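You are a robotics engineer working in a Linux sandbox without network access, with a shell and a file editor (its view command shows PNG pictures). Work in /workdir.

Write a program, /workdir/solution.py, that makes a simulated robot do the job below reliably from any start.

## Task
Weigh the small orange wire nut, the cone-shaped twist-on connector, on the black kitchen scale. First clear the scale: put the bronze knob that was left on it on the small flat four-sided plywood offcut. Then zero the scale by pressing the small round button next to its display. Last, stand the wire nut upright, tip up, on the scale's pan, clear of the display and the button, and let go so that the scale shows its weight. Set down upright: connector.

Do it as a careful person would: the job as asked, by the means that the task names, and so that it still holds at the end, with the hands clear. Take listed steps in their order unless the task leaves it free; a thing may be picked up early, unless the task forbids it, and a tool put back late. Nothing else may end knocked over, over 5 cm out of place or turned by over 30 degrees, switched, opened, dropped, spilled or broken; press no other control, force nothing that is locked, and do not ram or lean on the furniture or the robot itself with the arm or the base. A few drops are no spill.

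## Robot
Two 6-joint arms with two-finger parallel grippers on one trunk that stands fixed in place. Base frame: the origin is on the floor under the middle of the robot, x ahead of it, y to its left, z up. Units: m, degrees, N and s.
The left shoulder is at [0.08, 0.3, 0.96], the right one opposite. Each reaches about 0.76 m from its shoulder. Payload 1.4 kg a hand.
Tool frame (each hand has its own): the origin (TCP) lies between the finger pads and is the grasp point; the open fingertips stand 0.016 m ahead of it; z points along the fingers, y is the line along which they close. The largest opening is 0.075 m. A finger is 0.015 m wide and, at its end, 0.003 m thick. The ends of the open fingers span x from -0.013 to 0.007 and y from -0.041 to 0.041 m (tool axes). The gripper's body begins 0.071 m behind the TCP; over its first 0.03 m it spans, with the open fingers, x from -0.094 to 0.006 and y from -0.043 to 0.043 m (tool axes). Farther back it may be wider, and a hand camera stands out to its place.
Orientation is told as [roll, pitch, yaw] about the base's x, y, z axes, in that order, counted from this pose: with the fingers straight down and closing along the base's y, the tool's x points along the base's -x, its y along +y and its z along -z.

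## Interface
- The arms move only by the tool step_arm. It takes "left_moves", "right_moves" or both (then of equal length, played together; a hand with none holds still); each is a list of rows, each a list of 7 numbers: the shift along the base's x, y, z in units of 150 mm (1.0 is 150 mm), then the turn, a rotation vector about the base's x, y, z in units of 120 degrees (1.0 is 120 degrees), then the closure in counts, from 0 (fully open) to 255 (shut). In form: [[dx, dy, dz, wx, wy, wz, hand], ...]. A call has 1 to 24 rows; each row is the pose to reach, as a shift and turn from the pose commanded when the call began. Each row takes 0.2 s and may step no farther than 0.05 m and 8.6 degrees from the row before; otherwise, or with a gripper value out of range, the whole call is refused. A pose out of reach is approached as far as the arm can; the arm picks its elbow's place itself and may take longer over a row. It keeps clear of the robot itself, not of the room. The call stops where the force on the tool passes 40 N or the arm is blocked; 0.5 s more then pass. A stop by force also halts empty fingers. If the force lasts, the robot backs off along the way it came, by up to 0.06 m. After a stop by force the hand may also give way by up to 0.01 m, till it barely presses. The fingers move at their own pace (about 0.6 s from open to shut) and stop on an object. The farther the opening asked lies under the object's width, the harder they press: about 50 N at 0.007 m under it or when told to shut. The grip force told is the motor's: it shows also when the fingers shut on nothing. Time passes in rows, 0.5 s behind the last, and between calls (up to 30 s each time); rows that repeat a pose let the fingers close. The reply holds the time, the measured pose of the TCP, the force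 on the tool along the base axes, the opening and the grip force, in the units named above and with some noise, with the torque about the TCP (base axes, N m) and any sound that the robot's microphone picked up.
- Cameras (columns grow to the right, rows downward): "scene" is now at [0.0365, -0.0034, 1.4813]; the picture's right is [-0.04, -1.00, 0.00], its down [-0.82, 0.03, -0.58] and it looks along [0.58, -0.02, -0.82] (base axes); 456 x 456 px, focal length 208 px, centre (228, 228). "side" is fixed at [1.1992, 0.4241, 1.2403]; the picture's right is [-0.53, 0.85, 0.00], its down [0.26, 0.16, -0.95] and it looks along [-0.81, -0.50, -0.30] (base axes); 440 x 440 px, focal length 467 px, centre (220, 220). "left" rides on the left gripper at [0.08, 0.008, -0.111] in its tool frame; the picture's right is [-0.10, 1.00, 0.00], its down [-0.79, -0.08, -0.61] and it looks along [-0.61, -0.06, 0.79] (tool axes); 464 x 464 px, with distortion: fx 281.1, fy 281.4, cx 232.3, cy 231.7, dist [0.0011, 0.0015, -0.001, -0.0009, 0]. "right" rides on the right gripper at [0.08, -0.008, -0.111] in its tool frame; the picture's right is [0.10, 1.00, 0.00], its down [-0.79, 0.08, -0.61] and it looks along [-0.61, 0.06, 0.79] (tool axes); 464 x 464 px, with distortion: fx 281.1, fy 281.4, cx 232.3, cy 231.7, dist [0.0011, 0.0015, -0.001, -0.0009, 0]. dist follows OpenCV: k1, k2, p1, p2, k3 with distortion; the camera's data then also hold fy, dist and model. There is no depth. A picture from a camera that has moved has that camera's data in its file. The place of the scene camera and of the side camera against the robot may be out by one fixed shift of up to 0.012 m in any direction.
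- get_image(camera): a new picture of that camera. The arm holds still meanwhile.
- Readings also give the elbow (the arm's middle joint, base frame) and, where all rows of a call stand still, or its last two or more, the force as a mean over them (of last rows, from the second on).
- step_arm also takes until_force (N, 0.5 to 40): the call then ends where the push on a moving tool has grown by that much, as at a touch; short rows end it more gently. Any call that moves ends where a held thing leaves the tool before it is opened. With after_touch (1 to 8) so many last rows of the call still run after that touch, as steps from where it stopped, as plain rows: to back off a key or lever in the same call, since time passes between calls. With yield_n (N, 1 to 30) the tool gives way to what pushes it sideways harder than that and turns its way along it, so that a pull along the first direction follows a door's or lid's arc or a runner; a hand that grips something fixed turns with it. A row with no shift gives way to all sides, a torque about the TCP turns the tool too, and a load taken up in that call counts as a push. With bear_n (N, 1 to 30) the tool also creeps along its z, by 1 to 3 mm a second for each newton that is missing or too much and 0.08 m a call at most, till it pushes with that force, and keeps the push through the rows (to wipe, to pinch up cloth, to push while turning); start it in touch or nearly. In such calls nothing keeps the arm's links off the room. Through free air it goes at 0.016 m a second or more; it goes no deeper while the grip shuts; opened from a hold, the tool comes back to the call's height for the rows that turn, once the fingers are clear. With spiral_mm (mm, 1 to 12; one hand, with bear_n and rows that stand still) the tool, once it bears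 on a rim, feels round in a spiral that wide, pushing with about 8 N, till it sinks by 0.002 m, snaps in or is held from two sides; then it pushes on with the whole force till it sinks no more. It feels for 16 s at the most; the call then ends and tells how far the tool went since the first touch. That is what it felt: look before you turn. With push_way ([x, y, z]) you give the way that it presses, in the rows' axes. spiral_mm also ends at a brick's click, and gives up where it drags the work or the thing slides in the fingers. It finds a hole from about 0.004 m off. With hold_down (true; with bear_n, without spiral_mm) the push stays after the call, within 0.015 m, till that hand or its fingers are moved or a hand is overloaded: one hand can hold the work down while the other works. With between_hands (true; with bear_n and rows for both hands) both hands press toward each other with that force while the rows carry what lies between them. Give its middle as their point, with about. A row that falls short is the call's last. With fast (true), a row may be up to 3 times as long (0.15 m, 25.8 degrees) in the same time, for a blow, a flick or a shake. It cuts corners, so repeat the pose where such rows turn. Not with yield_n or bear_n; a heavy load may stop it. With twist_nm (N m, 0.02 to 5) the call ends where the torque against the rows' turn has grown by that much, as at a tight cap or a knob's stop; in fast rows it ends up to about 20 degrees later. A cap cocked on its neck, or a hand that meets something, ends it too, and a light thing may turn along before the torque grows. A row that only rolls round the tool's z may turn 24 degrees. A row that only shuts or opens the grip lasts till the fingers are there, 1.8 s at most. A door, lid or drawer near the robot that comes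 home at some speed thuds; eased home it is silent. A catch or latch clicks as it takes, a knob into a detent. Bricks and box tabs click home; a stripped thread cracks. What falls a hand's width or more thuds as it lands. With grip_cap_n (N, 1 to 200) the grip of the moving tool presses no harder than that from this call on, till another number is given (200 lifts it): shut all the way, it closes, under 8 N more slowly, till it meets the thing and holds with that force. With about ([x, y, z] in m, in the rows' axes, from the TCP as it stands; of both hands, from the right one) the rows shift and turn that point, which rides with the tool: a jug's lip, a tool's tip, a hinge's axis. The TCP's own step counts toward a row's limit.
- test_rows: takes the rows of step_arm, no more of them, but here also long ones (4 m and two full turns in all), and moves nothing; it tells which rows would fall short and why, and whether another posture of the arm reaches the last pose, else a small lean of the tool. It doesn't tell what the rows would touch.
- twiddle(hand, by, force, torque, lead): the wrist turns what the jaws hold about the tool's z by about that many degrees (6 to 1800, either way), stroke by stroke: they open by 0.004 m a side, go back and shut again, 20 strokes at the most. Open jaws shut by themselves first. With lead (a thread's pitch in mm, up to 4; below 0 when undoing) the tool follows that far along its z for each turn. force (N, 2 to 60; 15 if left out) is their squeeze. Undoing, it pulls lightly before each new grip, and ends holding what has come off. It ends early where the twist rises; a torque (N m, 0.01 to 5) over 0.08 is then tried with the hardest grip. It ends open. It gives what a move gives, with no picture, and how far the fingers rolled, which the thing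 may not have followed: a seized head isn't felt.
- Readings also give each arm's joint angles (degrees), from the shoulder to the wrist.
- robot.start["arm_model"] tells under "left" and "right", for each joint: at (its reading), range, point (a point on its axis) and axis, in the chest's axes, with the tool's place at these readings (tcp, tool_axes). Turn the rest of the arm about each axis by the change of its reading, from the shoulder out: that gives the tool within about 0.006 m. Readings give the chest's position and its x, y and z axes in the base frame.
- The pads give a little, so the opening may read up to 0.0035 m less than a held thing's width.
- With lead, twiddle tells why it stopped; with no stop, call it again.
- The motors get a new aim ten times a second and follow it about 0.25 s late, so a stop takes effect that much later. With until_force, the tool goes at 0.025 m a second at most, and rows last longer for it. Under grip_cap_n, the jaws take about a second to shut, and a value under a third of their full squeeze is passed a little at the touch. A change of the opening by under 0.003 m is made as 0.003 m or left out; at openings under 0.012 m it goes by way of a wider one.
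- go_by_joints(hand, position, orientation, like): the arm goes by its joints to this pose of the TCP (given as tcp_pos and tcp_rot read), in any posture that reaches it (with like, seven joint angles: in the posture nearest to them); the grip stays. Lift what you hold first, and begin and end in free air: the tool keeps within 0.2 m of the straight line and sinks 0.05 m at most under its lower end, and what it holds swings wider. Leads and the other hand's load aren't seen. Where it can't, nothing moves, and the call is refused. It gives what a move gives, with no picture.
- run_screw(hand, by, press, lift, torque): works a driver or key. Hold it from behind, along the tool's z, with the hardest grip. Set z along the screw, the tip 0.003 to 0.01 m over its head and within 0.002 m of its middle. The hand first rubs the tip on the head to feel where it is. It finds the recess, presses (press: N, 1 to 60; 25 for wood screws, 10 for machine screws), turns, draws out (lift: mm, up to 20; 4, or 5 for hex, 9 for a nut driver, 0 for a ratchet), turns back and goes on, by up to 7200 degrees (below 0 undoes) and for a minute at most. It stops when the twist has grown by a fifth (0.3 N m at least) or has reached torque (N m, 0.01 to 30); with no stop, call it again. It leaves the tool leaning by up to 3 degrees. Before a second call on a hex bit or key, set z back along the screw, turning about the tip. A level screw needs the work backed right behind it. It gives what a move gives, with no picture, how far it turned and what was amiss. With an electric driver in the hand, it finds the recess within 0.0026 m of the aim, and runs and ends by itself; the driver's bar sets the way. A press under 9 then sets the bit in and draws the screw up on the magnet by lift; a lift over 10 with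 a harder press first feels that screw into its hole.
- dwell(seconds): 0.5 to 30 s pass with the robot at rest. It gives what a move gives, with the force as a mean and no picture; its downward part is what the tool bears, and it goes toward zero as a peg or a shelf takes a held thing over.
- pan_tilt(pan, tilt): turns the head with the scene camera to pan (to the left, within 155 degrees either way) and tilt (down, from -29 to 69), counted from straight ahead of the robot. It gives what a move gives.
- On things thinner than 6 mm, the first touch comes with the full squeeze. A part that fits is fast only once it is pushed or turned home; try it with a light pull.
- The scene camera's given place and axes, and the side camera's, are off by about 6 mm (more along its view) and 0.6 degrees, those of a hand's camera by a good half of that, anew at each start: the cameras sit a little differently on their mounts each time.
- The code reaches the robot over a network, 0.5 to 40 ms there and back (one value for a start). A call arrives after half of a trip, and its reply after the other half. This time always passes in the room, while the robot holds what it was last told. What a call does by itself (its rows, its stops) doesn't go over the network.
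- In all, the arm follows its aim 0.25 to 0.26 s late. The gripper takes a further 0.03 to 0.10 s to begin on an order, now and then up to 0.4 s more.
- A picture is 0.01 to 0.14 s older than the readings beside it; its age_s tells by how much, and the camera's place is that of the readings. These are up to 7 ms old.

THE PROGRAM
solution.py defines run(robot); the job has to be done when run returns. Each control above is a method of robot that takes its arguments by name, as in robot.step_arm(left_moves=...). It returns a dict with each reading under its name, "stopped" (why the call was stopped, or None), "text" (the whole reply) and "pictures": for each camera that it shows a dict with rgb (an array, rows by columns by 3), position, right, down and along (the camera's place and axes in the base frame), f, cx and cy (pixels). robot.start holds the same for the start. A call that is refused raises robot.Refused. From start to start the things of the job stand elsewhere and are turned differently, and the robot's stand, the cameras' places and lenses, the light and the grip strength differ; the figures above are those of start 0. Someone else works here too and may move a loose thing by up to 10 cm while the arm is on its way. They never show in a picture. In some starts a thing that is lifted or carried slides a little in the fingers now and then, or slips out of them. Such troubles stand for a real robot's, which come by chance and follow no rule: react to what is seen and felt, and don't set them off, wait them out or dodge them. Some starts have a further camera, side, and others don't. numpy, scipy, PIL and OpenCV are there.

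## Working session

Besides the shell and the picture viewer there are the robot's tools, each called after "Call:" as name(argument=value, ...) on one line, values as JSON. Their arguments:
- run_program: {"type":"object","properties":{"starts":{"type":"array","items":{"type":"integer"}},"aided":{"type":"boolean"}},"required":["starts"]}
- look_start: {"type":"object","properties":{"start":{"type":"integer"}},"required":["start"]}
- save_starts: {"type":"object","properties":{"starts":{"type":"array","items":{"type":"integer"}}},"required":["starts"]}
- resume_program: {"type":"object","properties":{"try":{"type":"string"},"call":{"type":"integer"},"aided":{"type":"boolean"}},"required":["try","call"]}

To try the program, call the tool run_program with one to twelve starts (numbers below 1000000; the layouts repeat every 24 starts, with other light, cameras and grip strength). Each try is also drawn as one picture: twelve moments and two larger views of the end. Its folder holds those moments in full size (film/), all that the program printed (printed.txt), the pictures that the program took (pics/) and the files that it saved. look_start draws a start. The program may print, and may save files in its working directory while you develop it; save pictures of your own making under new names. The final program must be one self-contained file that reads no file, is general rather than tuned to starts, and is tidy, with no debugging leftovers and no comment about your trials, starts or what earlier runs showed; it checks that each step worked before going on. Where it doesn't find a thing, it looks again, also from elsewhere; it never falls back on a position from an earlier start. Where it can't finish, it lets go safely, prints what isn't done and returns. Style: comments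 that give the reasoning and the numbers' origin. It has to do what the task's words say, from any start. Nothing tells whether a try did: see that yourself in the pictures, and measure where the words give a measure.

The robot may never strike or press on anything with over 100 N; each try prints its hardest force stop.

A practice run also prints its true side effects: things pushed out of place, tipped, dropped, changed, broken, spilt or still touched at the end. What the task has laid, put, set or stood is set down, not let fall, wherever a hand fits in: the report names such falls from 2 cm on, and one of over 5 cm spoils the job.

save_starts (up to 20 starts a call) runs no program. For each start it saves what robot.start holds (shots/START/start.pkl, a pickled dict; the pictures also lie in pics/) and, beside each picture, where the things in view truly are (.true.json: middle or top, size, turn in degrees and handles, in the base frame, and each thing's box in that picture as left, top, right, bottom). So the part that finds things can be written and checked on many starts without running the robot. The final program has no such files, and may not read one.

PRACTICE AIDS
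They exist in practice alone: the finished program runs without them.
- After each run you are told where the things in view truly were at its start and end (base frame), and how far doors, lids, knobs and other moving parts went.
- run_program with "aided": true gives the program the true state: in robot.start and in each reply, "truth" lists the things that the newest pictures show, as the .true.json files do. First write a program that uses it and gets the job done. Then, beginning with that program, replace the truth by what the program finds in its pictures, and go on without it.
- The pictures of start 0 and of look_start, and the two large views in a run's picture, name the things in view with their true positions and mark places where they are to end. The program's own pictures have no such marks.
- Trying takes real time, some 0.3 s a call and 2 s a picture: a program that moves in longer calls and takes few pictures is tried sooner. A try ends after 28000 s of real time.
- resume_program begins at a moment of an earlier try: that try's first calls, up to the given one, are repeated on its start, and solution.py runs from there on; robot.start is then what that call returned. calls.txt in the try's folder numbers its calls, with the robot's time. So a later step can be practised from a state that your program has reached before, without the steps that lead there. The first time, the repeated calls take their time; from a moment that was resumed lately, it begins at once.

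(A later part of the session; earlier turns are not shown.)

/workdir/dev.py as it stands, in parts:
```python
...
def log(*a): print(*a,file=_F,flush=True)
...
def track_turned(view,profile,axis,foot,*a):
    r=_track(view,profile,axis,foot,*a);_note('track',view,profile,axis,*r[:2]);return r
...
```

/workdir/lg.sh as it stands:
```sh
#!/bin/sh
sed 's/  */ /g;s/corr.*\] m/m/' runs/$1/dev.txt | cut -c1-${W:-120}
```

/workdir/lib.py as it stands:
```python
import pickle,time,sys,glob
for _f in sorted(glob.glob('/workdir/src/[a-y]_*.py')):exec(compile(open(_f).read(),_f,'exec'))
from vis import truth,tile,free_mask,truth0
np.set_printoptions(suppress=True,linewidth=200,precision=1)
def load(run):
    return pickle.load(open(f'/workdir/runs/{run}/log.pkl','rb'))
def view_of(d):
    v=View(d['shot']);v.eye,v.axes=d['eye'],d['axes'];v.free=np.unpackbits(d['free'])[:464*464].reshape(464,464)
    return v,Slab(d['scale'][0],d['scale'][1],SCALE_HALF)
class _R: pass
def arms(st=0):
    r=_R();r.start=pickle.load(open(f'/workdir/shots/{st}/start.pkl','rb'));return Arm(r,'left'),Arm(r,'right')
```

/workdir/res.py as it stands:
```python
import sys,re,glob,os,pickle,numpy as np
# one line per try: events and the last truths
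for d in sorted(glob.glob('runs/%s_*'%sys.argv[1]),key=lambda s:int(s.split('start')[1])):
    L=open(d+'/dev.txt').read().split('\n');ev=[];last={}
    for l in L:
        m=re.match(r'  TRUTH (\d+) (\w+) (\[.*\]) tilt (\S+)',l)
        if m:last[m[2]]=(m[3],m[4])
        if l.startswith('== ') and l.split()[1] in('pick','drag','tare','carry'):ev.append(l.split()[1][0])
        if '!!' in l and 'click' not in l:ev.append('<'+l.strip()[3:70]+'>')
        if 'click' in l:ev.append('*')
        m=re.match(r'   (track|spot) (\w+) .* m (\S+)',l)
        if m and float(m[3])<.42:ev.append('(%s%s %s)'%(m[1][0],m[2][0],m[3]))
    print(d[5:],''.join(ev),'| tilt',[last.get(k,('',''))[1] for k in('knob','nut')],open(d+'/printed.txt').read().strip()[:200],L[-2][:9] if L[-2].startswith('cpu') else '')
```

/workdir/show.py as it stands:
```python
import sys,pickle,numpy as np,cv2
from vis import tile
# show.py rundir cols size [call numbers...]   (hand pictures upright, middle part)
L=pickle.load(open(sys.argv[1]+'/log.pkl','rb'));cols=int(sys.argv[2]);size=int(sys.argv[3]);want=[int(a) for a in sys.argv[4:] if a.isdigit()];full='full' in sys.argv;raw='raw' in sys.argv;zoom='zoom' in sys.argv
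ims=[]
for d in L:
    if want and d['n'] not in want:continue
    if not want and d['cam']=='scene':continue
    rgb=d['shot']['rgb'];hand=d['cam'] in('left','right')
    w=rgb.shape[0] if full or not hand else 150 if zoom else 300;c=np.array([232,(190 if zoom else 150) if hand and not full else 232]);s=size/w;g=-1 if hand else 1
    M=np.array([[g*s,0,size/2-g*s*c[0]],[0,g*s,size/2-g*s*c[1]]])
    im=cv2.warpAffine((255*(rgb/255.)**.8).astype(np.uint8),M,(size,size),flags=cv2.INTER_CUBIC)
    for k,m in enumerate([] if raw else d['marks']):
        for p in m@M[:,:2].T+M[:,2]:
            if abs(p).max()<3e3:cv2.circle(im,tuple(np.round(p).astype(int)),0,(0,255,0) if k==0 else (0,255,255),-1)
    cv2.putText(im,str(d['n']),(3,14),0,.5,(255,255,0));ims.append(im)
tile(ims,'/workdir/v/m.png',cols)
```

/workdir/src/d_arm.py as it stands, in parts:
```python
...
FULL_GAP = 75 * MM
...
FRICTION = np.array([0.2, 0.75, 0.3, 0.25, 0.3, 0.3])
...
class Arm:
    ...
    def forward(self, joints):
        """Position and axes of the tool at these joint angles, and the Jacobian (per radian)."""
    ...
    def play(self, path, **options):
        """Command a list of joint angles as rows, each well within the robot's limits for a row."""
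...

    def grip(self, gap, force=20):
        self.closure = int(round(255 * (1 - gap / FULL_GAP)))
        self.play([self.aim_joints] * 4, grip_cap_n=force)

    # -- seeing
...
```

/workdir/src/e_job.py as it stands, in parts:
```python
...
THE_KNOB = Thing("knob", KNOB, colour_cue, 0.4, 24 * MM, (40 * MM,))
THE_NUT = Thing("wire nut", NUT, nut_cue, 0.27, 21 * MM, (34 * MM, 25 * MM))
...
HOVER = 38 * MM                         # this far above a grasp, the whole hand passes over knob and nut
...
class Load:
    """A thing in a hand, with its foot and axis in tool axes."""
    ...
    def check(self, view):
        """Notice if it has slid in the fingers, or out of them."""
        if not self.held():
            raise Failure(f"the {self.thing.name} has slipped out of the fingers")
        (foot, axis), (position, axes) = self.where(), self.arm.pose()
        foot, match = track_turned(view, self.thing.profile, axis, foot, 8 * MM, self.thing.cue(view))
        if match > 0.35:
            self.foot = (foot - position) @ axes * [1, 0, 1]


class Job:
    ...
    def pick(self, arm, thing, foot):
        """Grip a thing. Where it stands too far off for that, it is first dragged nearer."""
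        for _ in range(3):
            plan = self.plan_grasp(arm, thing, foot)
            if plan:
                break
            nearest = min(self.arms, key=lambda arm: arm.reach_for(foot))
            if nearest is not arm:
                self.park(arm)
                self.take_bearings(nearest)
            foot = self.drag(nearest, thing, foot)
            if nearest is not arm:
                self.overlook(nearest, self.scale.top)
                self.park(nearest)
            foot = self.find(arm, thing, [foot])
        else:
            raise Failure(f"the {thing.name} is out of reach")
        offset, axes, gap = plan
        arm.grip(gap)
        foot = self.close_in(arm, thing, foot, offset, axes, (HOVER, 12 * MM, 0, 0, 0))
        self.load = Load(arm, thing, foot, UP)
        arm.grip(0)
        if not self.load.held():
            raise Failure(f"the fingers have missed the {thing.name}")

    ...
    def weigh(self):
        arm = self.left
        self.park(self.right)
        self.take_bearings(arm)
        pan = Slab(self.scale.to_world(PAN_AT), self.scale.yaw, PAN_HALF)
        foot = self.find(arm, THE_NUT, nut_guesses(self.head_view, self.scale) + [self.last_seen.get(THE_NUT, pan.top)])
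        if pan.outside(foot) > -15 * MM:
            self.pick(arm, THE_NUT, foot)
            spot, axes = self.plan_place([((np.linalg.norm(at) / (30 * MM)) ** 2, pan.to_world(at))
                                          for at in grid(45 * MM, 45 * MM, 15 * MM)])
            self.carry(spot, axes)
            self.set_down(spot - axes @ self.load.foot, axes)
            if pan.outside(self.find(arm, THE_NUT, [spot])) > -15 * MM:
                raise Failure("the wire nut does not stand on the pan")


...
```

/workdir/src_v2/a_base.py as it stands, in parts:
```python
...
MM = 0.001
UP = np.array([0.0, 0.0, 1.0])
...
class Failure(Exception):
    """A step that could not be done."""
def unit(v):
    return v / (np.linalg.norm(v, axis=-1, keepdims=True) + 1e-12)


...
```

```bash
cd /workdir && python res.py 019; ./lg.sh 019_start233 | sed -n '/== weigh/,$p' | head -64 | tail -48
```

```text
019_start49 pct*pc | tilt ['', '']  cpu 14.91
019_start50 pct*pc<call 74 step_arm None ["left hand out of reach, approached as far a> | tilt ['', '']  cpu 16.06
019_start51 pct*pc | tilt ['', '']  cpu 14.85
019_start52 pct*pd(tn 0.03)pc | tilt ['', ''] Trying to stand the wire nut on the pan: the wire nut is no longer where it was seen. cpu 19.69
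019_start54 p(tk 0.17)pct*pc(tn 0.40) | tilt ['', ''] Trying to put the knob on the offcut: the knob is no longer where it was seen. cpu 24.64
019_start55 pct*p(tn 0.40)c | tilt ['', '']  cpu 14.82
019_start56 p(tk 0.23)pc(tk 0.29)(tk 0.39)t*pc(tn 0.32) | tilt ['', ''] Trying to put the knob on the offcut: the knob is no longer where it was seen. cpu 22.45
019_start57 pct*pc | tilt ['', '']  cpu 14.11
019_start209 pd(tk 0.19)pddct*pdc<call 153 step_arm None ['left hand out of reach, approached as far > | tilt ['', ''] Trying to put the knob on the offcut: the knob is no longer where it was seen. cpu 33.88
019_start233 pdct*pdpc(tn 0.41) | tilt ['', ''] Trying to stand the wire nut on the pan: the fingers have missed the wire nut. cpu 24.96
 spot nut [760.1 309.8 877.5] m 0.56 
== plan left (array([-5. , -0.1, 27.4]), 'pitch 56 beta 0', 0.034)
reach 84 l [739.9 309.5 942.8] err [ 1 -3 2] elbow 37 Fz -1.3 gap 34.0
look 85 l tcp [741.4 306.8 944.6] m 0.00 n 0 gap 34.0
 track nut [759.6 310.8 878.3] m 0.47 
reach 86 l [749.8 310.7 917.7] err [1 0 3] elbow 36 Fz 1.1 gap 34.0
look 87 l tcp [750.7 311.1 920.8] m 0.00 n 0 gap 34.0
 track nut [759.3 310.5 878.7] m 0.57 
reach 90 l [754.3 310.4 906.1] err [-1 -1 -3] [3 0 6] [ -2 -1 -10] elbow 35 Fz 0.8 gap 34.0
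look 91 l tcp [752.6 309. 895.9] m 0.00 n 0 gap 34.0
 track nut [761.3 308.3 881.6] m 0.46 
reach 94 l [756.3 308.2 908.9] err [0 0 5] [ 0 0 -3] [-1 1 -5] elbow 31 Fz 0.2 gap 34.0
look 95 l tcp [755. 309.6 903.9] m 0.00 n 0 gap 34.0
 track nut [758.3 309.5 880.7] m 0.46 
reach 96 l [753.3 309.4 908.1] err [0 0 1] elbow 36 Fz 0.0 gap 34.0
look 97 l tcp [752.9 308.9 908.7] m 0.00 n 0 gap 34.0
 track nut [755.9 309.6 880.4] m 0.55 
== release 
== survey [702.3 37.3 896.7] -0.3
== weigh 
look 106 l tcp [ 561.3 88.2 1016. ] m 0.73 n 162 gap 34.0
look 108 l tcp [ 634.6 305.6 1003.8] m 0.72 n 37 gap 34.0
 spot nut [758.3 309.2 878.9] m 0.56 
== pick 
== plan left (array([-5. , -0.1, 27.4]), 'pitch 56 beta 0', 0.034)
reach 110 l [738.1 308.9 944.2] err [-2 -1 -1] elbow 43 Fz -1.5 gap 34.0
look 111 l tcp [736.2 307.8 943.1] m 0.00 n 0 gap 34.0
 track nut [758.5 307.4 880.5] m 0.47 
reach 112 l [748.7 307.3 919.9] err [ 0 1 -3] elbow 39 Fz -0.8 gap 34.0
look 113 l tcp [748.6 308.2 917.1] m 0.00 n 0 gap 34.0
 track nut [758.5 307.3 881. ] m 0.52 
reach 116 l [753.5 307.3 908.3] err [ 2 -1 2] [ -1 1 -10] [ 1 -1 8] elbow 36 Fz -1.9 gap 34.0
look 117 l tcp [754.7 305.9 916.8] m 0.00 n 0 gap 34.0
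 track nut [759.2 303.9 881.8] m 0.52 
reach 120 l [754.2 303.9 909.1] err [ 0 -1 -3] [ 0 0 -5] [ 3 0 12] elbow 34 Fz 0.5 gap 34.0
look 121 l tcp [756.9 303.6 921.4] m 0.00 n 0 gap 34.0
 track nut [759.6 304.3 881.8] m 0.52 
reach 124 l [754.7 304.3 909.2] err [ -2 0 -12] [1 1 8] [ 0 0 -7] elbow 37 Fz 1.3 gap 34.0
look 125 l tcp [754.4 303.8 902. ] m 0.00 n 0 gap 34.0
 track nut [760.7 305.4 881.9] m 0.50 
== place left pitch 58 beta 0 [705.3 37.3 896.7]
== carry 
reach 127 l [740.5 303.4 930.8] err [ 0 0 -2] elbow 41 Fz 1.3 gap 12.6
look 128 l tcp [740.6 303.8 929.1] m 0.00 n 0 gap 12.6
 track nut [744.8 301. 912.8] m 0.43 
reach 130 l [695.6 41.2 926.7] err [-1 -1 1] elbow 46 Fz -1.4 gap 12.6
look 131 l tcp [695. 40.3 927.5] m 0.19 n 111 gap 12.6
 track nut [698.9 38.1 911.3] m 0.41 
```

```bash
cd /workdir && ./lg.sh 019_start56 | sed -n '/== place right/,/== tare/p'; python - <<'E'
import re
t=open('/workdir/runs/019_start56/dev.txt').read()
print(re.findall(r'look (\d+) r',t))
E
```

```text
== place right pitch 62 beta 0 [ 601.1 -155.7 898.3]
== carry 
reach 40 r [629. 86.8 936.9] err [-1 0 2] elbow 33 Fz 1.1 gap 16.4
look 41 r tcp [628.4 86.6 938.5] m 0.17 n 89 gap 16.4
 track knob [632.8 90. 912.6] m 0.29 
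reach 44 r [ 591.8 -158.2 937. ] err [-1 -1 -4] [-1 1 -1] elbow 100 Fz -1.5 gap 16.4
look 45 r tcp [ 590.3 -158. 935. ] m 0.42 n 39 gap 16.4
 track knob [ 592.7 -157.6 903.2] m 0.39 
 offcut [ 608.2 -150.7 896.4] yaw 216.3 m 0.59 
reach 46 r [ 605.6 -151.4 932.3] err [-1 -1 -1] elbow 96 Fz 1.3 gap 16.4
reach 48 r [ 605.6 -151.4 925.3] err [2 1 6] [2 0 5] elbow 96 Fz 3.7 gap 16.4
== release 
look 52 r tcp [ 489.4 -184.2 1021.1] m 0.61 n 146 gap 34.4
 offcut [ 602.4 -155.1 897.4] yaw 217.9 m 0.75 
 spot knob [ 607.4 -150.3 895.4] m 0.58 
== tare 
['8', '10', '12', '15', '21', '23', '25', '29', '31', '35', '38', '41', '45', '52', '54', '57', '59']
```

```bash
cd /workdir && python show.py runs/019_start56 4 300 31 35 38 41 45 52 zoom
```

```text
(no output)
```

View /workdir/v/m.png

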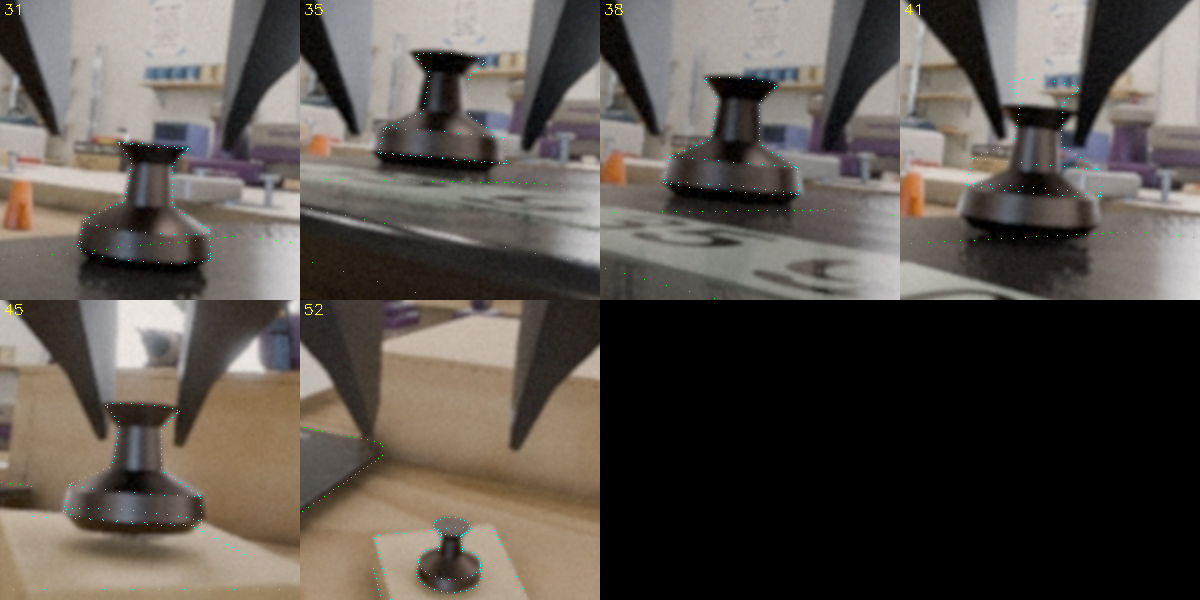

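```bash
cd /workdir && cat > t39.py <<'E'
from lib import *
for f in sorted(glob.glob('runs/01[1-9]*/log.pkl')+glob.glob('runs/02*/log.pkl')):
    run=f.split('/')[1]
    if len(sys.argv)>1 and run<sys.argv[1]:continue
    prev=None;out=[]
    for d in load(run):
        tr=[x for x in d['fits'] if x[0]=='track']
        if not tr:continue
        _,name,foot,axis,m=tr[0];p,a=d['tool'];th=THE_KNOB if name=='knob' else THE_NUT
        if d['gap']>.022 or d['gap']<.004:prev=((foot-p)@a,UP@a);continue
        v,_=view_of(d);ax=a@unit(prev[1]*[1,0,1]);f0=p+a@(prev[0]*[1,0,1])
        f1,m=track_turned(v,th.profile,ax,f0,.016,th.cue(v))
        out.append('%s%d %+.0f(%.2f g%.0f)'%(name[0],d['n'],(f1-f0)@ax*1e3,m,d['gap']*1e3))
    if out:print(run[:3],run[9:],*out)
E
python t39.py
```

```text
011 2 k23 -1(0.61 g16) k26 -1(0.60 g16) n64 +1(0.48 g10) n67 +0(0.50 g10)
011 3 k23 +3(0.59 g16) k25 +3(0.57 g16) n67 +1(0.71 g11) n69 +2(0.70 g11)
011 5 k51 -1(0.46 g16) k54 -1(0.47 g16) n103 +0(0.49 g10) n106 +0(0.55 g10)
011 6 k25 -1(0.66 g17) k29 -1(0.61 g17) n70 +1(0.51 g11) n72 +1(0.56 g11)
011 7 k26 +1(0.62 g16) k28 +1(0.61 g16) n99 -3(0.49 g9) n101 -2(0.44 g9)
011 8 k36 +1(0.53 g16) k38 +1(0.49 g16)
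012 10 k29 -4(0.47 g16) k31 -3(0.45 g16) n67 -1(0.69 g10) n69 -1(0.66 g10)
012 11 k45 -5(0.61 g17) k47 -6(0.48 g17) n85 -0(0.50 g10) n87 -1(0.45 g10)
012 13 k50 +1(0.63 g16) k52 +1(0.66 g16) n89 +0(0.78 g10) n91 +0(0.72 g10)
012 15 k23 -1(0.49 g16) k25 -1(0.55 g16) n71 -0(0.74 g9) n73 -1(0.77 g10)
012 16 k23 -3(0.57 g16) k25 -3(0.53 g16) n68 -4(0.83 g8) n70 -6(0.69 g8)
012 18 k31 -0(0.63 g16) k33 -3(0.58 g16) n69 +0(0.59 g10) n71 -0(0.54 g10)
012 19 k54 +1(0.63 g16) k56 +1(0.60 g16) n96 +1(0.49 g11) n99 +1(0.55 g11)
012 20 k29 +3(0.59 g16) k32 +1(0.39 g16) n73 +2(0.76 g11) n75 +2(0.69 g11)
012 9 k24 +0(0.56 g16) k26 +0(0.55 g16) n73 -0(0.77 g11) n75 -0(0.78 g11)
013 36 k37 +0(0.51 g16) k40 +0(0.50 g16) n85 -1(0.37 g9) n87 -1(0.45 g9)
013 38 k25 -2(0.56 g17) k28 -1(0.47 g17) n74 -1(0.52 g10) n77 -0(0.59 g10)
013 41 k49 -3(0.40 g16) k52 -2(0.34 g16) n275 +2(0.70 g10) n278 +2(0.73 g10)
013 45 k46 +1(0.63 g16) k49 +1(0.58 g16) n86 +1(0.69 g11) n88 +0(0.75 g11)
013 46 k24 +2(0.58 g16) k27 +0(0.46 g16) n66 -2(0.80 g10) n68 -2(0.80 g10)
013 47 k28 -1(0.60 g17) k31 -1(0.63 g17) n69 +2(0.77 g10) n71 +1(0.66 g10)
016 113 k51 +0(0.55 g16) k54 +0(0.54 g16) n317 -2(0.78 g8) n319 -2(0.72 g8)
016 137 k45 -3(0.52 g17) k47 -3(0.51 g17)
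016 48 k40 -6(0.61 g17) k42 -6(0.40 g17) n77 -1(0.54 g10) n79 -1(0.53 g10)
016 53 k60 +1(0.43 g16) k62 +2(0.55 g16) n111 +0(0.63 g11) n114 -0(0.54 g11)
016 60 k24 +1(0.59 g16) k26 +1(0.58 g16) n84 -0(0.52 g10) n86 -1(0.64 g10)
016 89 k89 -0(0.51 g17) k92 -0(0.52 g17)
017 113 n52 +2(0.52 g12) n54 +3(0.58 g12)
017 137 n70 -2(0.43 g10) n73 -3(0.44 g10)
017 161 n80 +1(0.43 g8) n82 +1(0.29 g8)
017 185 n55 +0(0.37 g6) n57 -1(0.53 g6)
019 209 k86 -1(0.40 g16) k89 -9(0.37 g16) n145 -6(0.42 g8) n148 -6(0.37 g8)
019 233 k42 -1(0.54 g16) k45 -1(0.51 g16) n128 +4(0.44 g13) n131 +4(0.37 g13)
019 49 k25 -0(0.53 g16) k27 -0(0.58 g16) n65 +1(0.80 g10) n67 +1(0.75 g10)
019 50 k24 +4(0.71 g16) k28 +4(0.70 g16) n65 +0(0.55 g11) n68 +0(0.51 g11)
019 51 k30 +3(0.64 g16) k32 +3(0.54 g16) n75 -1(0.74 g10) n77 -1(0.67 g10)
019 52 k24 -1(0.59 g16) k27 -1(0.62 g16) n74 -0(0.61 g10) n76 -1(0.62 g10)
019 54 k39 +3(0.59 g16) k41 +3(0.62 g16) n81 -5(0.41 g9) n83 -5(0.55 g9)
019 55 k28 -2(0.63 g17) k31 -4(0.59 g17) n72 -6(0.48 g9) n74 -6(0.50 g9)
019 56 k41 -7(0.40 g16) k45 -6(0.49 g16) n84 -5(0.32 g8) n86 -6(0.44 g8)
019 57 k23 -3(0.60 g16) k25 -2(0.58 g16) n71 +2(0.78 g10) n73 +2(0.75 g10)
```

```bash
cd /workdir && cat > t40.py <<'E'
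from lib import *
AR=dict(zip(('left','right'),arms(0)))
for run in sys.argv[1:]:
    J=pickle.load(open(f'runs/{run}/joints.pkl','rb'));out=[];on=False
    for j in J:
        held=.004<j['gap']<.02;arm=AR[j['side']]
        if held:
            dz=(arm.forward(j['q'])[0]-arm.forward(j['q0'])[0])[2]*1e3
            out.append(('' if on else '\n   ')+'%d:%.1f(%+.0f)'%(j['n'],j['gap']*1e3,dz))
        on=held
    print(run,*out)
E
python t40.py 012_start16 012_start11 016_start48 019_start209 019_start54 019_start55 019_start56 019_start57 019_start50
```

```text
012_start16 
   20:15.8(+2) 21:15.8(+7) 22:15.8(+6) 24:15.8(-0) 26:15.8(-13) 27:15.8(+3) 28:15.8(-4) 29:15.8(-0) 
   66:7.9(+4) 67:7.9(+31) 69:7.7(-3) 71:7.7(-4) 72:7.7(-2) 73:7.7(-2)
012_start11 
   41:16.8(+2) 42:16.8(+4) 43:16.8(+17) 44:16.8(-9) 46:16.8(+7) 48:16.8(-16) 49:16.8(+4) 50:16.8(-5) 51:16.8(-0) 
   83:9.5(+0) 84:9.5(+29) 86:9.5(+4) 88:9.5(-8) 89:9.5(-5) 90:9.5(-1)
016_start48 
   37:16.6(+7) 38:16.6(-1) 39:16.6(+6) 41:16.6(+6) 43:16.6(-13) 44:16.6(+3) 45:16.6(-4) 46:16.6(-0) 
   75:9.9(+1) 76:9.9(+26) 78:9.9(+5) 80:9.9(-6) 81:9.9(-5) 82:9.9(+0)
019_start209 
   82:16.4(+2) 83:16.4(+1) 84:16.4(+6) 85:16.4(+6) 87:16.4(-4) 88:16.4(+5) 90:16.4(-14) 91:16.4(+4) 92:16.4(-4) 93:16.4(+0) 
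   142:8.2(+6) 143:8.2(+18) 144:8.2(+3) 147:8.2(+8) 149:8.2(-5) 150:8.2(-4) 151:8.2(-0) 152:8.2(-1)
019_start54 
   36:16.2(-2) 37:16.2(+3) 38:16.2(+17) 40:16.2(-4) 42:16.2(-16) 43:16.2(+1) 44:16.2(-4) 45:16.2(+0) 
   79:8.6(+6) 80:8.6(+23) 82:8.6(+10) 84:8.6(-9) 85:8.6(-6) 86:8.6(+1)
019_start55 
   25:16.7(+1) 26:16.7(+1) 27:16.7(+10) 29:16.7(-0) 30:16.7(+3) 32:16.7(-10) 33:16.7(-5) 34:16.7(-0) 
   70:9.2(+8) 71:9.2(+16) 73:9.2(+10) 75:9.2(-6) 76:9.2(-4) 77:9.2(-0)
019_start56 
   39:16.4(+7) 40:16.4(+1) 43:16.4(-4) 44:16.4(+3) 46:16.4(-4) 47:16.4(-0) 48:16.4(-0) 
   82:8.0(+5) 83:8.0(+24) 85:8.0(+0) 87:8.0(-2) 88:8.0(-4) 89:8.0(+1)
019_start57 
   20:15.9(+2) 21:15.9(+2) 22:15.9(+11) 24:15.9(-1) 26:15.9(-4) 27:15.9(+8) 28:15.9(-2) 29:15.9(-11) 30:15.9(-1) 
   69:10.1(-2) 70:10.1(+30) 72:10.1(+2) 74:10.1(-8) 75:10.1(-6) 76:10.1(-0)
019_start50 
   21:15.6(-3) 22:15.6(+7) 23:15.6(+11) 26:15.6(-8) 27:15.6(+3) 29:15.6(-14) 30:15.6(+3) 31:15.6(-4) 32:15.6(-0) 
   63:11.2(-0) 64:11.2(+29) 67:11.2(+2) 69:11.2(-1) 70:11.2(-10) 71:11.2(+1) 72:11.2(-1) 73:11.2(-0)
```

```bash
cd /workdir && cat > t41.py <<'E'
from lib import *
np.set_printoptions(precision=2)
AR=dict(zip(('left','right'),arms(0)));rows=[]
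for f in sorted(glob.glob('runs/01[2369]*/joints.pkl')):
    J=pickle.load(open(f,'rb'))
    for k,j in enumerate(J):
        if k and len(j['path'])==4 and np.ptp(j['path'],axis=0).max()==0 and J[k-1]['side']==j['side']:
            arm=AR[j['side']];p=J[k-1];z=lambda q:arm.forward(q)[0][2]*1e3
            kind='hold' if .004<j['gap']<.02 else 'rel' if .004<p['gap']<.02 else 'free'
            rows.append((kind,f.split('/')[1],j['n'],z(j['q'])-z(j['q0']),z(p['q'])-z(p['q0']),z(j['a0'])-z(j['q0']),(j['q']-j['q0'])[1:4],(j['a0']-j['q0'])[1:4],(p['q']-p['q0'])[1:4],j['t']-p['t'],j['q'][2]))
for kind in('free','hold'):
    R=[r for r in rows if r[0]==kind];print(kind,len(R),'sd',np.std([r[3] for r in R]))
    R.sort(key=lambda r:-r[3])
    for r in R[:10]+R[-5:]:print(r[1],r[2],'rise %+.1f prev %+.0f aim-z %+.1f'%r[3:6],'dq',r[6],'lead',r[7],'prevdq',r[8],'dt %.1f el %.0f'%r[9:])
E
python t41.py
```

```text
free 158 sd 1.7751062483310163
019_start233 98 rise +7.9 prev +5 aim-z +10.7 dq [-0.5  -0.25 -0.05] lead [-0.58 -0.45 -0.12] prevdq [-2.82  5.   -2.99] dt 2.9 el 36
013_start41 232 rise +2.3 prev +8 aim-z +8.4 dq [ 0.02 -0.12 -0.44] lead [-0.64  0.09 -0.35] prevdq [-0.03 -0.89 -0.22] dt 2.6 el 43
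019_start56 69 rise +2.2 prev -18 aim-z -1.7 dq [ 0.16 -0.58  0.09] lead [ 0.34  0.01 -0.63] prevdq [ 0.59  3.4  -4.43] dt 4.0 el 67
013_start41 252 rise +1.9 prev +6 aim-z +7.7 dq [-0.14 -0.02 -0.  ] lead [-0.82  0.28  0.02] prevdq [-0.03 -0.8   0.18] dt 2.6 el 43
019_start51 60 rise +1.3 prev -25 aim-z -3.5 dq [-0.12  0.02 -0.12] lead [ 0.85 -0.81  0.37] prevdq [ 15.14 -18.92   5.31] dt 4.1 el 50
016_start137 31 rise +1.1 prev -31 aim-z -2.3 dq [ 0.2  -0.54  0.23] lead [ 0.57 -0.56  0.33] prevdq [ 14.08  -8.26 -20.75] dt 3.8 el 56
016_start60 62 rise +1.0 prev -28 aim-z +6.7 dq [-0.5   0.59 -0.5 ] lead [-1.    0.2  -0.22] prevdq [-13.99  24.88  -8.9 ] dt 4.8 el 91
019_start55 57 rise +0.8 prev -3 aim-z -2.8 dq [ 0.02 -0.2   0.16] lead [ 0.36 -0.16  0.26] prevdq [ 5.3  -7.42  1.94] dt 4.7 el 61
019_start209 128 rise +0.8 prev +42 aim-z -2.1 dq [-0.04 -0.11  0.15] lead [ 0.09  0.2  -0.04] prevdq [ -4.87 -31.46  68.49] dt 2.8 el 49
016_start53 16 rise +0.7 prev -28 aim-z -2.4 dq [ 0.03 -0.01 -0.42] lead [ 0.21  0.4  -0.94] prevdq [ 11.53  -4.25 -21.98] dt 6.2 el 66
019_start209 17 rise -4.5 prev -32 aim-z -4.1 dq [ 0.09  0.66 -0.25] lead [0.41 0.02 0.06] prevdq [ 24.59 -24.04 -15.65] dt 5.5 el 47
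019_start57 37 rise -4.6 prev -14 aim-z -2.5 dq [ 0.71 -0.39  0.28] lead [ 0.7  -0.82  0.59] prevdq [ 30.09 -39.33   9.96] dt 3.5 el 51
019_start55 41 rise -4.7 prev +1 aim-z -4.0 dq [ 0.59 -0.29  0.39] lead [ 0.85 -0.95  0.9 ] prevdq [ 20.21 -31.03  11.11] dt 3.5 el 47
016_start113 16 rise -4.8 prev -34 aim-z -6.0 dq [ 0.36  0.33 -0.28] lead [ 0.37  0.48 -0.26] prevdq [ 23.15 -21.07 -17.58] dt 5.1 el 50
016_start137 58 rise -4.9 prev -2 aim-z -3.6 dq [ 0.25  0.54 -0.38] lead [0.31 0.09 0.06] prevdq [ 24.33 -37.25  13.51] dt 3.5 el 44
hold 60 sd 2.7375419796433196
016_start113 313 rise +8.2 prev +10 aim-z +8.2 dq [-0.01 -1.49  1.  ] lead [-0.38 -0.55  0.16] prevdq [-0.4  -1.02  0.93] dt 2.9 el 33
019_start55 70 rise +7.5 prev +4 aim-z +17.1 dq [-0.36 -0.46 -0.06] lead [-1.16 -0.48 -0.25] prevdq [-0.21 -0.09 -0.29] dt 3.0 el 48
013_start41 271 rise +6.9 prev -4 aim-z +4.4 dq [-0.13 -1.09  0.92] lead [-0.54  0.2   0.16] prevdq [-0.16  0.62  0.25] dt 2.6 el 30
016_start48 37 rise +6.8 prev +6 aim-z +15.1 dq [-0.32 -0.87  1.08] lead [-1.11 -0.51  0.39] prevdq [-0.57 -0.35  1.02] dt 2.7 el 45
019_start56 39 rise +6.7 prev +6 aim-z +17.1 dq [-0.67  0.32 -0.35] lead [-0.54 -1.64  0.57] prevdq [-0.62  0.54 -0.93] dt 2.8 el 34
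019_start209 142 rise +6.0 prev +4 aim-z +13.5 dq [-0.79  0.62 -0.43] lead [-1.51  0.79 -0.57] prevdq [-0.46  0.69 -1.33] dt 2.6 el 39
019_start54 79 rise +5.5 prev +1 aim-z +15.4 dq [-0.31 -0.2  -0.4 ] lead [-1.2  -0.38 -0.43] prevdq [-0.12 -0.05  0.07] dt 3.0 el 84
019_start56 82 rise +5.0 prev +3 aim-z +13.7 dq [-0.23 -0.26 -0.2 ] lead [-1.04 -0.45  0.36] prevdq [-0.31  0.11 -0.11] dt 2.6 el 47
012_start16 66 rise +3.6 prev -11 aim-z -2.6 dq [ 0.05 -0.25 -1.01] lead [ 0.64 -0.25 -0.97] prevdq [ 2.27 -1.37 -1.21] dt 3.0 el 63
016_start137 41 rise +3.2 prev +4 aim-z +11.2 dq [-0.02 -0.22 -0.36] lead [-0.73 -0.21 -0.25] prevdq [-0.15 -0.04 -0.52] dt 2.7 el 46
019_start54 36 rise -2.2 prev -2 aim-z -8.5 dq [ 0.18  0.24 -0.53] lead [ 0.98 -0.3   0.12] prevdq [ 0.16 -0.08  0.21] dt 3.5 el 58
019_start51 27 rise -2.2 prev -6 aim-z -10.5 dq [ 0.38 -0.01 -0.67] lead [ 0.96 -0.05  0.12] prevdq [ 0.47  0.43 -0.7 ] dt 2.9 el 50
012_start20 26 rise -2.8 prev -6 aim-z -6.4 dq [-0.01  0.51 -0.29] lead [ 0.56  0.04 -0.12] prevdq [ 0.29  0.57 -0.56] dt 2.7 el 51
019_start50 21 rise -3.1 prev -1 aim-z -4.2 dq [ 0.03  0.41 -0.05] lead [ 0.42 -0.01 -0.17] prevdq [ 0.56 -1.29  1.61] dt 2.9 el 44
019_start233 126 rise -4.2 prev -16 aim-z -5.8 dq [ 0.11  0.53 -0.34] lead [ 0.25  0.39 -0.04] prevdq [ 0.54  1.88 -1.52] dt 2.6 el 37
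```

```bash
cd /workdir && cat moves.py | head -30; cat > t42.py <<'E'
from lib import *
np.set_printoptions(precision=2)
AR=dict(zip(('left','right'),arms(0)))
for f in sys.argv[1:]:
  for side in AR:
    J=[j for j in pickle.load(open(f'runs/{f}/joints.pkl','rb')) if j['side']==side]
    out=[]
    for k in (1,2,3):
        up=[];dn=[]
        for j in J:
            P=j['path'][:,k];d=j['q'][k]-j['q0'][k]
            if np.ptp(j['path'],axis=0).max()==0 and len(P)==4:continue
            if .15<abs(d)<4:(up if d>0 else dn).append(P[-1]-j['q'][k])
        out.append('j%d +%.2f(%.2f,%d) %.2f(%.2f,%d)'%(k+1,np.median(up),np.std(up),len(up),np.median(dn),np.std(dn),len(dn)))
    print(f[4:],side[0],*out)
E
python t42.py 019_start233 019_start209 019_start56 019_start55 019_start52 016_start113 016_start137 013_start41 2>/dev/null
```

```text
import re,glob,numpy as np,sys
for d in sorted(glob.glob('runs/*/dev.txt')):
    if int(d[5:8])<int(sys.argv[1]):continue
    last={}
    for l in open(d):
        m=re.match(r'  TRUTH (\d+) (\w+) \[(.*)\] tilt (\S+)',l)
        if m:
            p=np.array(m[3].split(),float);o=last.get(m[2]);last[m[2]]=p
            if o is not None and np.linalg.norm(p-o)>30 and abs(p[2]-o[2])<2 and state in('pick','drag_knob','survey','plan'):print(d[5:-8],m[1],m[2],o[:2],'->',p[:2],'r %.0f -> %.0f'%tuple(np.hypot(q[0]-80,abs(q[1])-300) for q in(o,p)),state)
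        if l.startswith('== '):state=l.split()[1]
start233 l j2 +0.78(0.31,13) -0.78(0.66,6) j3 +0.52(0.53,12) 0.17(0.86,16) j4 +0.07(0.54,12) -0.06(0.69,20)
start233 r j2 +0.77(0.18,4) -1.19(0.42,4) j3 +0.11(0.22,7) -0.66(0.38,5) j4 +-0.03(0.06,2) -0.40(0.33,10)
start209 l j2 +0.85(0.32,14) -1.14(1.16,8) j3 +0.06(0.80,15) -0.57(0.50,18) j4 +0.46(0.50,9) 0.28(1.80,22)
start209 r j2 +0.79(0.13,4) -0.99(0.10,4) j3 +0.73(0.49,5) -0.59(0.45,8) j4 +0.42(0.43,3) -0.74(0.28,9)
start56 l j2 +0.83(0.32,5) -1.03(0.80,7) j3 +0.05(0.71,8) -0.25(0.64,4) j4 +0.23(0.13,3) 0.02(0.79,6)
start56 r j2 +0.65(0.23,7) -0.51(0.70,6) j3 +0.24(0.97,7) -0.55(0.77,9) j4 +0.16(0.51,5) 0.04(0.88,8)
start55 l j2 +0.89(0.15,6) -0.91(0.13,3) j3 +-0.14(0.39,6) -0.45(0.30,6) j4 +0.26(0.17,5) -0.15(0.79,7)
start55 r j2 +0.76(0.15,8) -0.99(0.53,7) j3 +0.23(0.63,10) -0.44(0.30,8) j4 +0.01(0.16,4) -0.37(0.66,13)
start52 l j2 +0.55(0.08,4) -0.45(0.20,2) j3 +0.38(0.56,7) -0.23(0.78,2) j4 +0.19(0.00,1) -0.34(0.51,7)
start52 r j2 +0.62(0.29,7) -0.98(1.20,5) j3 +0.19(0.54,8) -0.42(0.44,8) j4 +1.00(0.92,3) -0.02(0.68,12)
start113 l j2 +1.08(0.27,37) -0.38(0.73,9) j3 +0.16(0.78,12) -0.49(0.59,39) j4 +0.44(0.66,17) 0.07(0.85,46)
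start113 r j2 +0.51(0.62,9) -0.87(0.38,23) j3 +-0.03(0.89,20) 0.14(0.87,21) j4 +0.07(0.67,13) -0.33(0.60,23)
start137 l j2 +0.74(0.32,22) 0.60(0.41,26) j3 +-0.42(0.75,19) -0.21(0.58,16) j4 +0.24(0.46,18) 0.38(0.60,37)
start137 r j2 +0.76(0.19,11) -0.91(0.29,12) j3 +0.17(0.68,14) -0.29(0.73,18) j4 +0.01(0.48,11) -0.29(0.42,16)
start41 l j2 +0.53(0.35,8) -0.91(0.21,8) j3 +0.25(0.47,19) 0.22(0.50,10) j4 +0.47(0.38,14) -0.22(0.89,20)
start41 r j2 +0.67(0.24,22) -0.59(0.48,42) j3 +-0.14(0.69,18) -0.46(0.60,45) j4 +0.09(0.34,21) -0.34(0.56,32)
```

```bash
cd /workdir && cat > t43.py <<'E'
from lib import *
np.set_printoptions(precision=2)
AR=dict(zip(('left','right'),arms(0)));D=[]
for f in sorted(glob.glob('runs/01[23679]*/joints.pkl')):
  for side in AR:
    J=[j for j in pickle.load(open(f,'rb')) if j['side']==side]
    for p,j in zip(J,J[1:]):
        if any(len(x['path'])==4 and np.ptp(x['path'],axis=0).max()==0 for x in(p,j)):continue
        if max(abs(j['F'][2]),abs(p['F'][2]))>2.0:continue
        arm=AR[side];pos=lambda q:arm.forward(q)[0]
        if np.linalg.norm(pos(j['q'])-pos(j['q0']))>.04 or j['q'][2]<33:continue
        if np.linalg.norm(pos(j['path'][-1])-pos(j['q']))>.02:continue
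        D.append((p['q']-p['q0'],p['path'][-1]-p['q'],j['q']-j['q0'],j['path'][-1]-j['q'],arm.forward(j['q'])[2][2]*np.pi/180*1e3,j['q'],j['path'][-1]-j['a0'],p['path'][-1]-p['a0']))
D=np.array(D);print(len(D))
for k in range(5):
    dp,lp,dn,ln=D[:,0,k],D[:,1,k],D[:,2,k],D[:,3,k];ok=(abs(dp)>.15)&(abs(dn)>.15)
    for name,m in(('same',ok&(dp*dn>0)),('rev',ok&(dp*dn<0))):
        w=np.sign(dn[m]);A=np.c_[lp[m],w,np.ones(m.sum()),np.clip(dn[m],-2,2),np.clip(dp[m],-2,2)]
        def fit(c):x=np.linalg.lstsq(A[:,c],ln[m],rcond=None)[0];return '%s res %.2f'%(x,(A[:,c]@x-ln[m]).std())
        cur=w*np.maximum(w*lp[m],.85*FRICTION[k])
        print('j%d'%(k+1),name,m.sum(),'current %.2f'%np.sqrt(((cur-ln[m])**2).mean()),'| w',fit([1,2]),'| lead,w',fit([0,1,2]),'| all',fit([0,1,2,3,4]))
E
python t43.py
```

```text
725
j1 same 123 current 0.10 | w [0.21 0.  ] res 0.08 | lead,w [0.23 0.17 0.01] res 0.07 | all [ 0.25  0.18  0.01 -0.09  0.01] res 0.07
j1 rev 152 current 0.11 | w [0.09 0.01] res 0.07 | lead,w [0.33 0.11 0.01] res 0.06 | all [ 0.29  0.09  0.01  0.01 -0.02] res 0.06
j2 same 345 current 0.35 | w [ 0.82 -0.07] res 0.35 | lead,w [ 0.44  0.41 -0.  ] res 0.33 | all [ 0.46  0.31 -0.02  0.07  0.  ] res 0.32
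j2 rev 129 current 0.25 | w [0.65 0.01] res 0.26 | lead,w [0.13 0.73 0.01] res 0.25 | all [ 0.14  0.72  0.02 -0.02 -0.03] res 0.25
j3 same 293 current 0.72 | w [ 0.25 -0.07] res 0.63 | lead,w [ 0.31  0.09 -0.07] res 0.60 | all [ 0.31  0.12 -0.07 -0.   -0.02] res 0.60
j3 rev 277 current 0.58 | w [ 0.27 -0.09] res 0.58 | lead,w [ 0.35  0.24 -0.04] res 0.54 | all [ 0.41  0.54 -0.06 -0.16  0.08] res 0.52
j4 same 373 current 0.62 | w [ 0.18 -0.19] res 0.56 | lead,w [ 0.47 -0.06 -0.18] res 0.53 | all [ 0.47 -0.29 -0.14 -0.05  0.21] res 0.51
j4 rev 241 current 0.51 | w [0.17 0.03] res 0.51 | lead,w [0.39 0.17 0.04] res 0.47 | all [ 0.39  0.02  0.01 -0.08 -0.19] res 0.45
j5 same 60 current 0.21 | w [0.16 0.  ] res 0.13 | lead,w [0.02 0.15 0.  ] res 0.13 | all [ 0.17  0.21  0.01 -0.44  0.07] res 0.12
j5 rev 215 current 0.17 | w [0.17 0.  ] res 0.14 | lead,w [0.22 0.18 0.01] res 0.13 | all [ 0.17  0.21  0.01 -0.23 -0.1 ] res 0.12
```

```bash
cd /workdir && python - <<'E'
p='src/d_arm.py';s=open(p).read()
def rep(a,b):
    global s
    assert s.count(a)==1,(s.count(a),a);s=s.replace(a,b)
rep('''    def grip(self, gap, force=20):
        self.closure = int(round(255 * (1 - gap / FULL_GAP)))
        self.play([self.aim_joints] * 4, grip_cap_n=force)
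''','''    def grip(self, gap):
        """Open or shut. Joints that still strain against their friction would creep meanwhile, so they are eased."""
        self.closure = int(round(255 * (1 - gap / FULL_GAP)))
        self.play(4 * [self.joints + 0.3 * (self.aim_joints - self.joints)], grip_cap_n=20)
''')
open(p,'w').write(s)
p='src/e_job.py';s=open(p).read()
rep("axis, foot, 8 * MM, self.thing.cue(view))","axis, foot, 12 * MM, self.thing.cue(view))")
rep('''(HOVER, 12 * MM, 0, 0, 0))
        self.load = Load(arm, thing, foot, UP)
        arm.grip(0)
        if not self.load.held():
            raise Failure(f"the fingers have missed the {thing.name}")''','''(HOVER, 12 * MM, 0, 0, 0, 0))
        self.load = Load(arm, thing, foot, UP)
        arm.grip(0)
        if arm.gap < 7 * MM:
            raise Failure(f"the fingers have got no proper hold of the {thing.name}")''')
rep("(np.linalg.norm(at) / (30 * MM)) ** 2","(np.linalg.norm(at) / (40 * MM)) ** 2")
open(p,'w').write(s)
E
./build.sh
```

```text
(no output)
```

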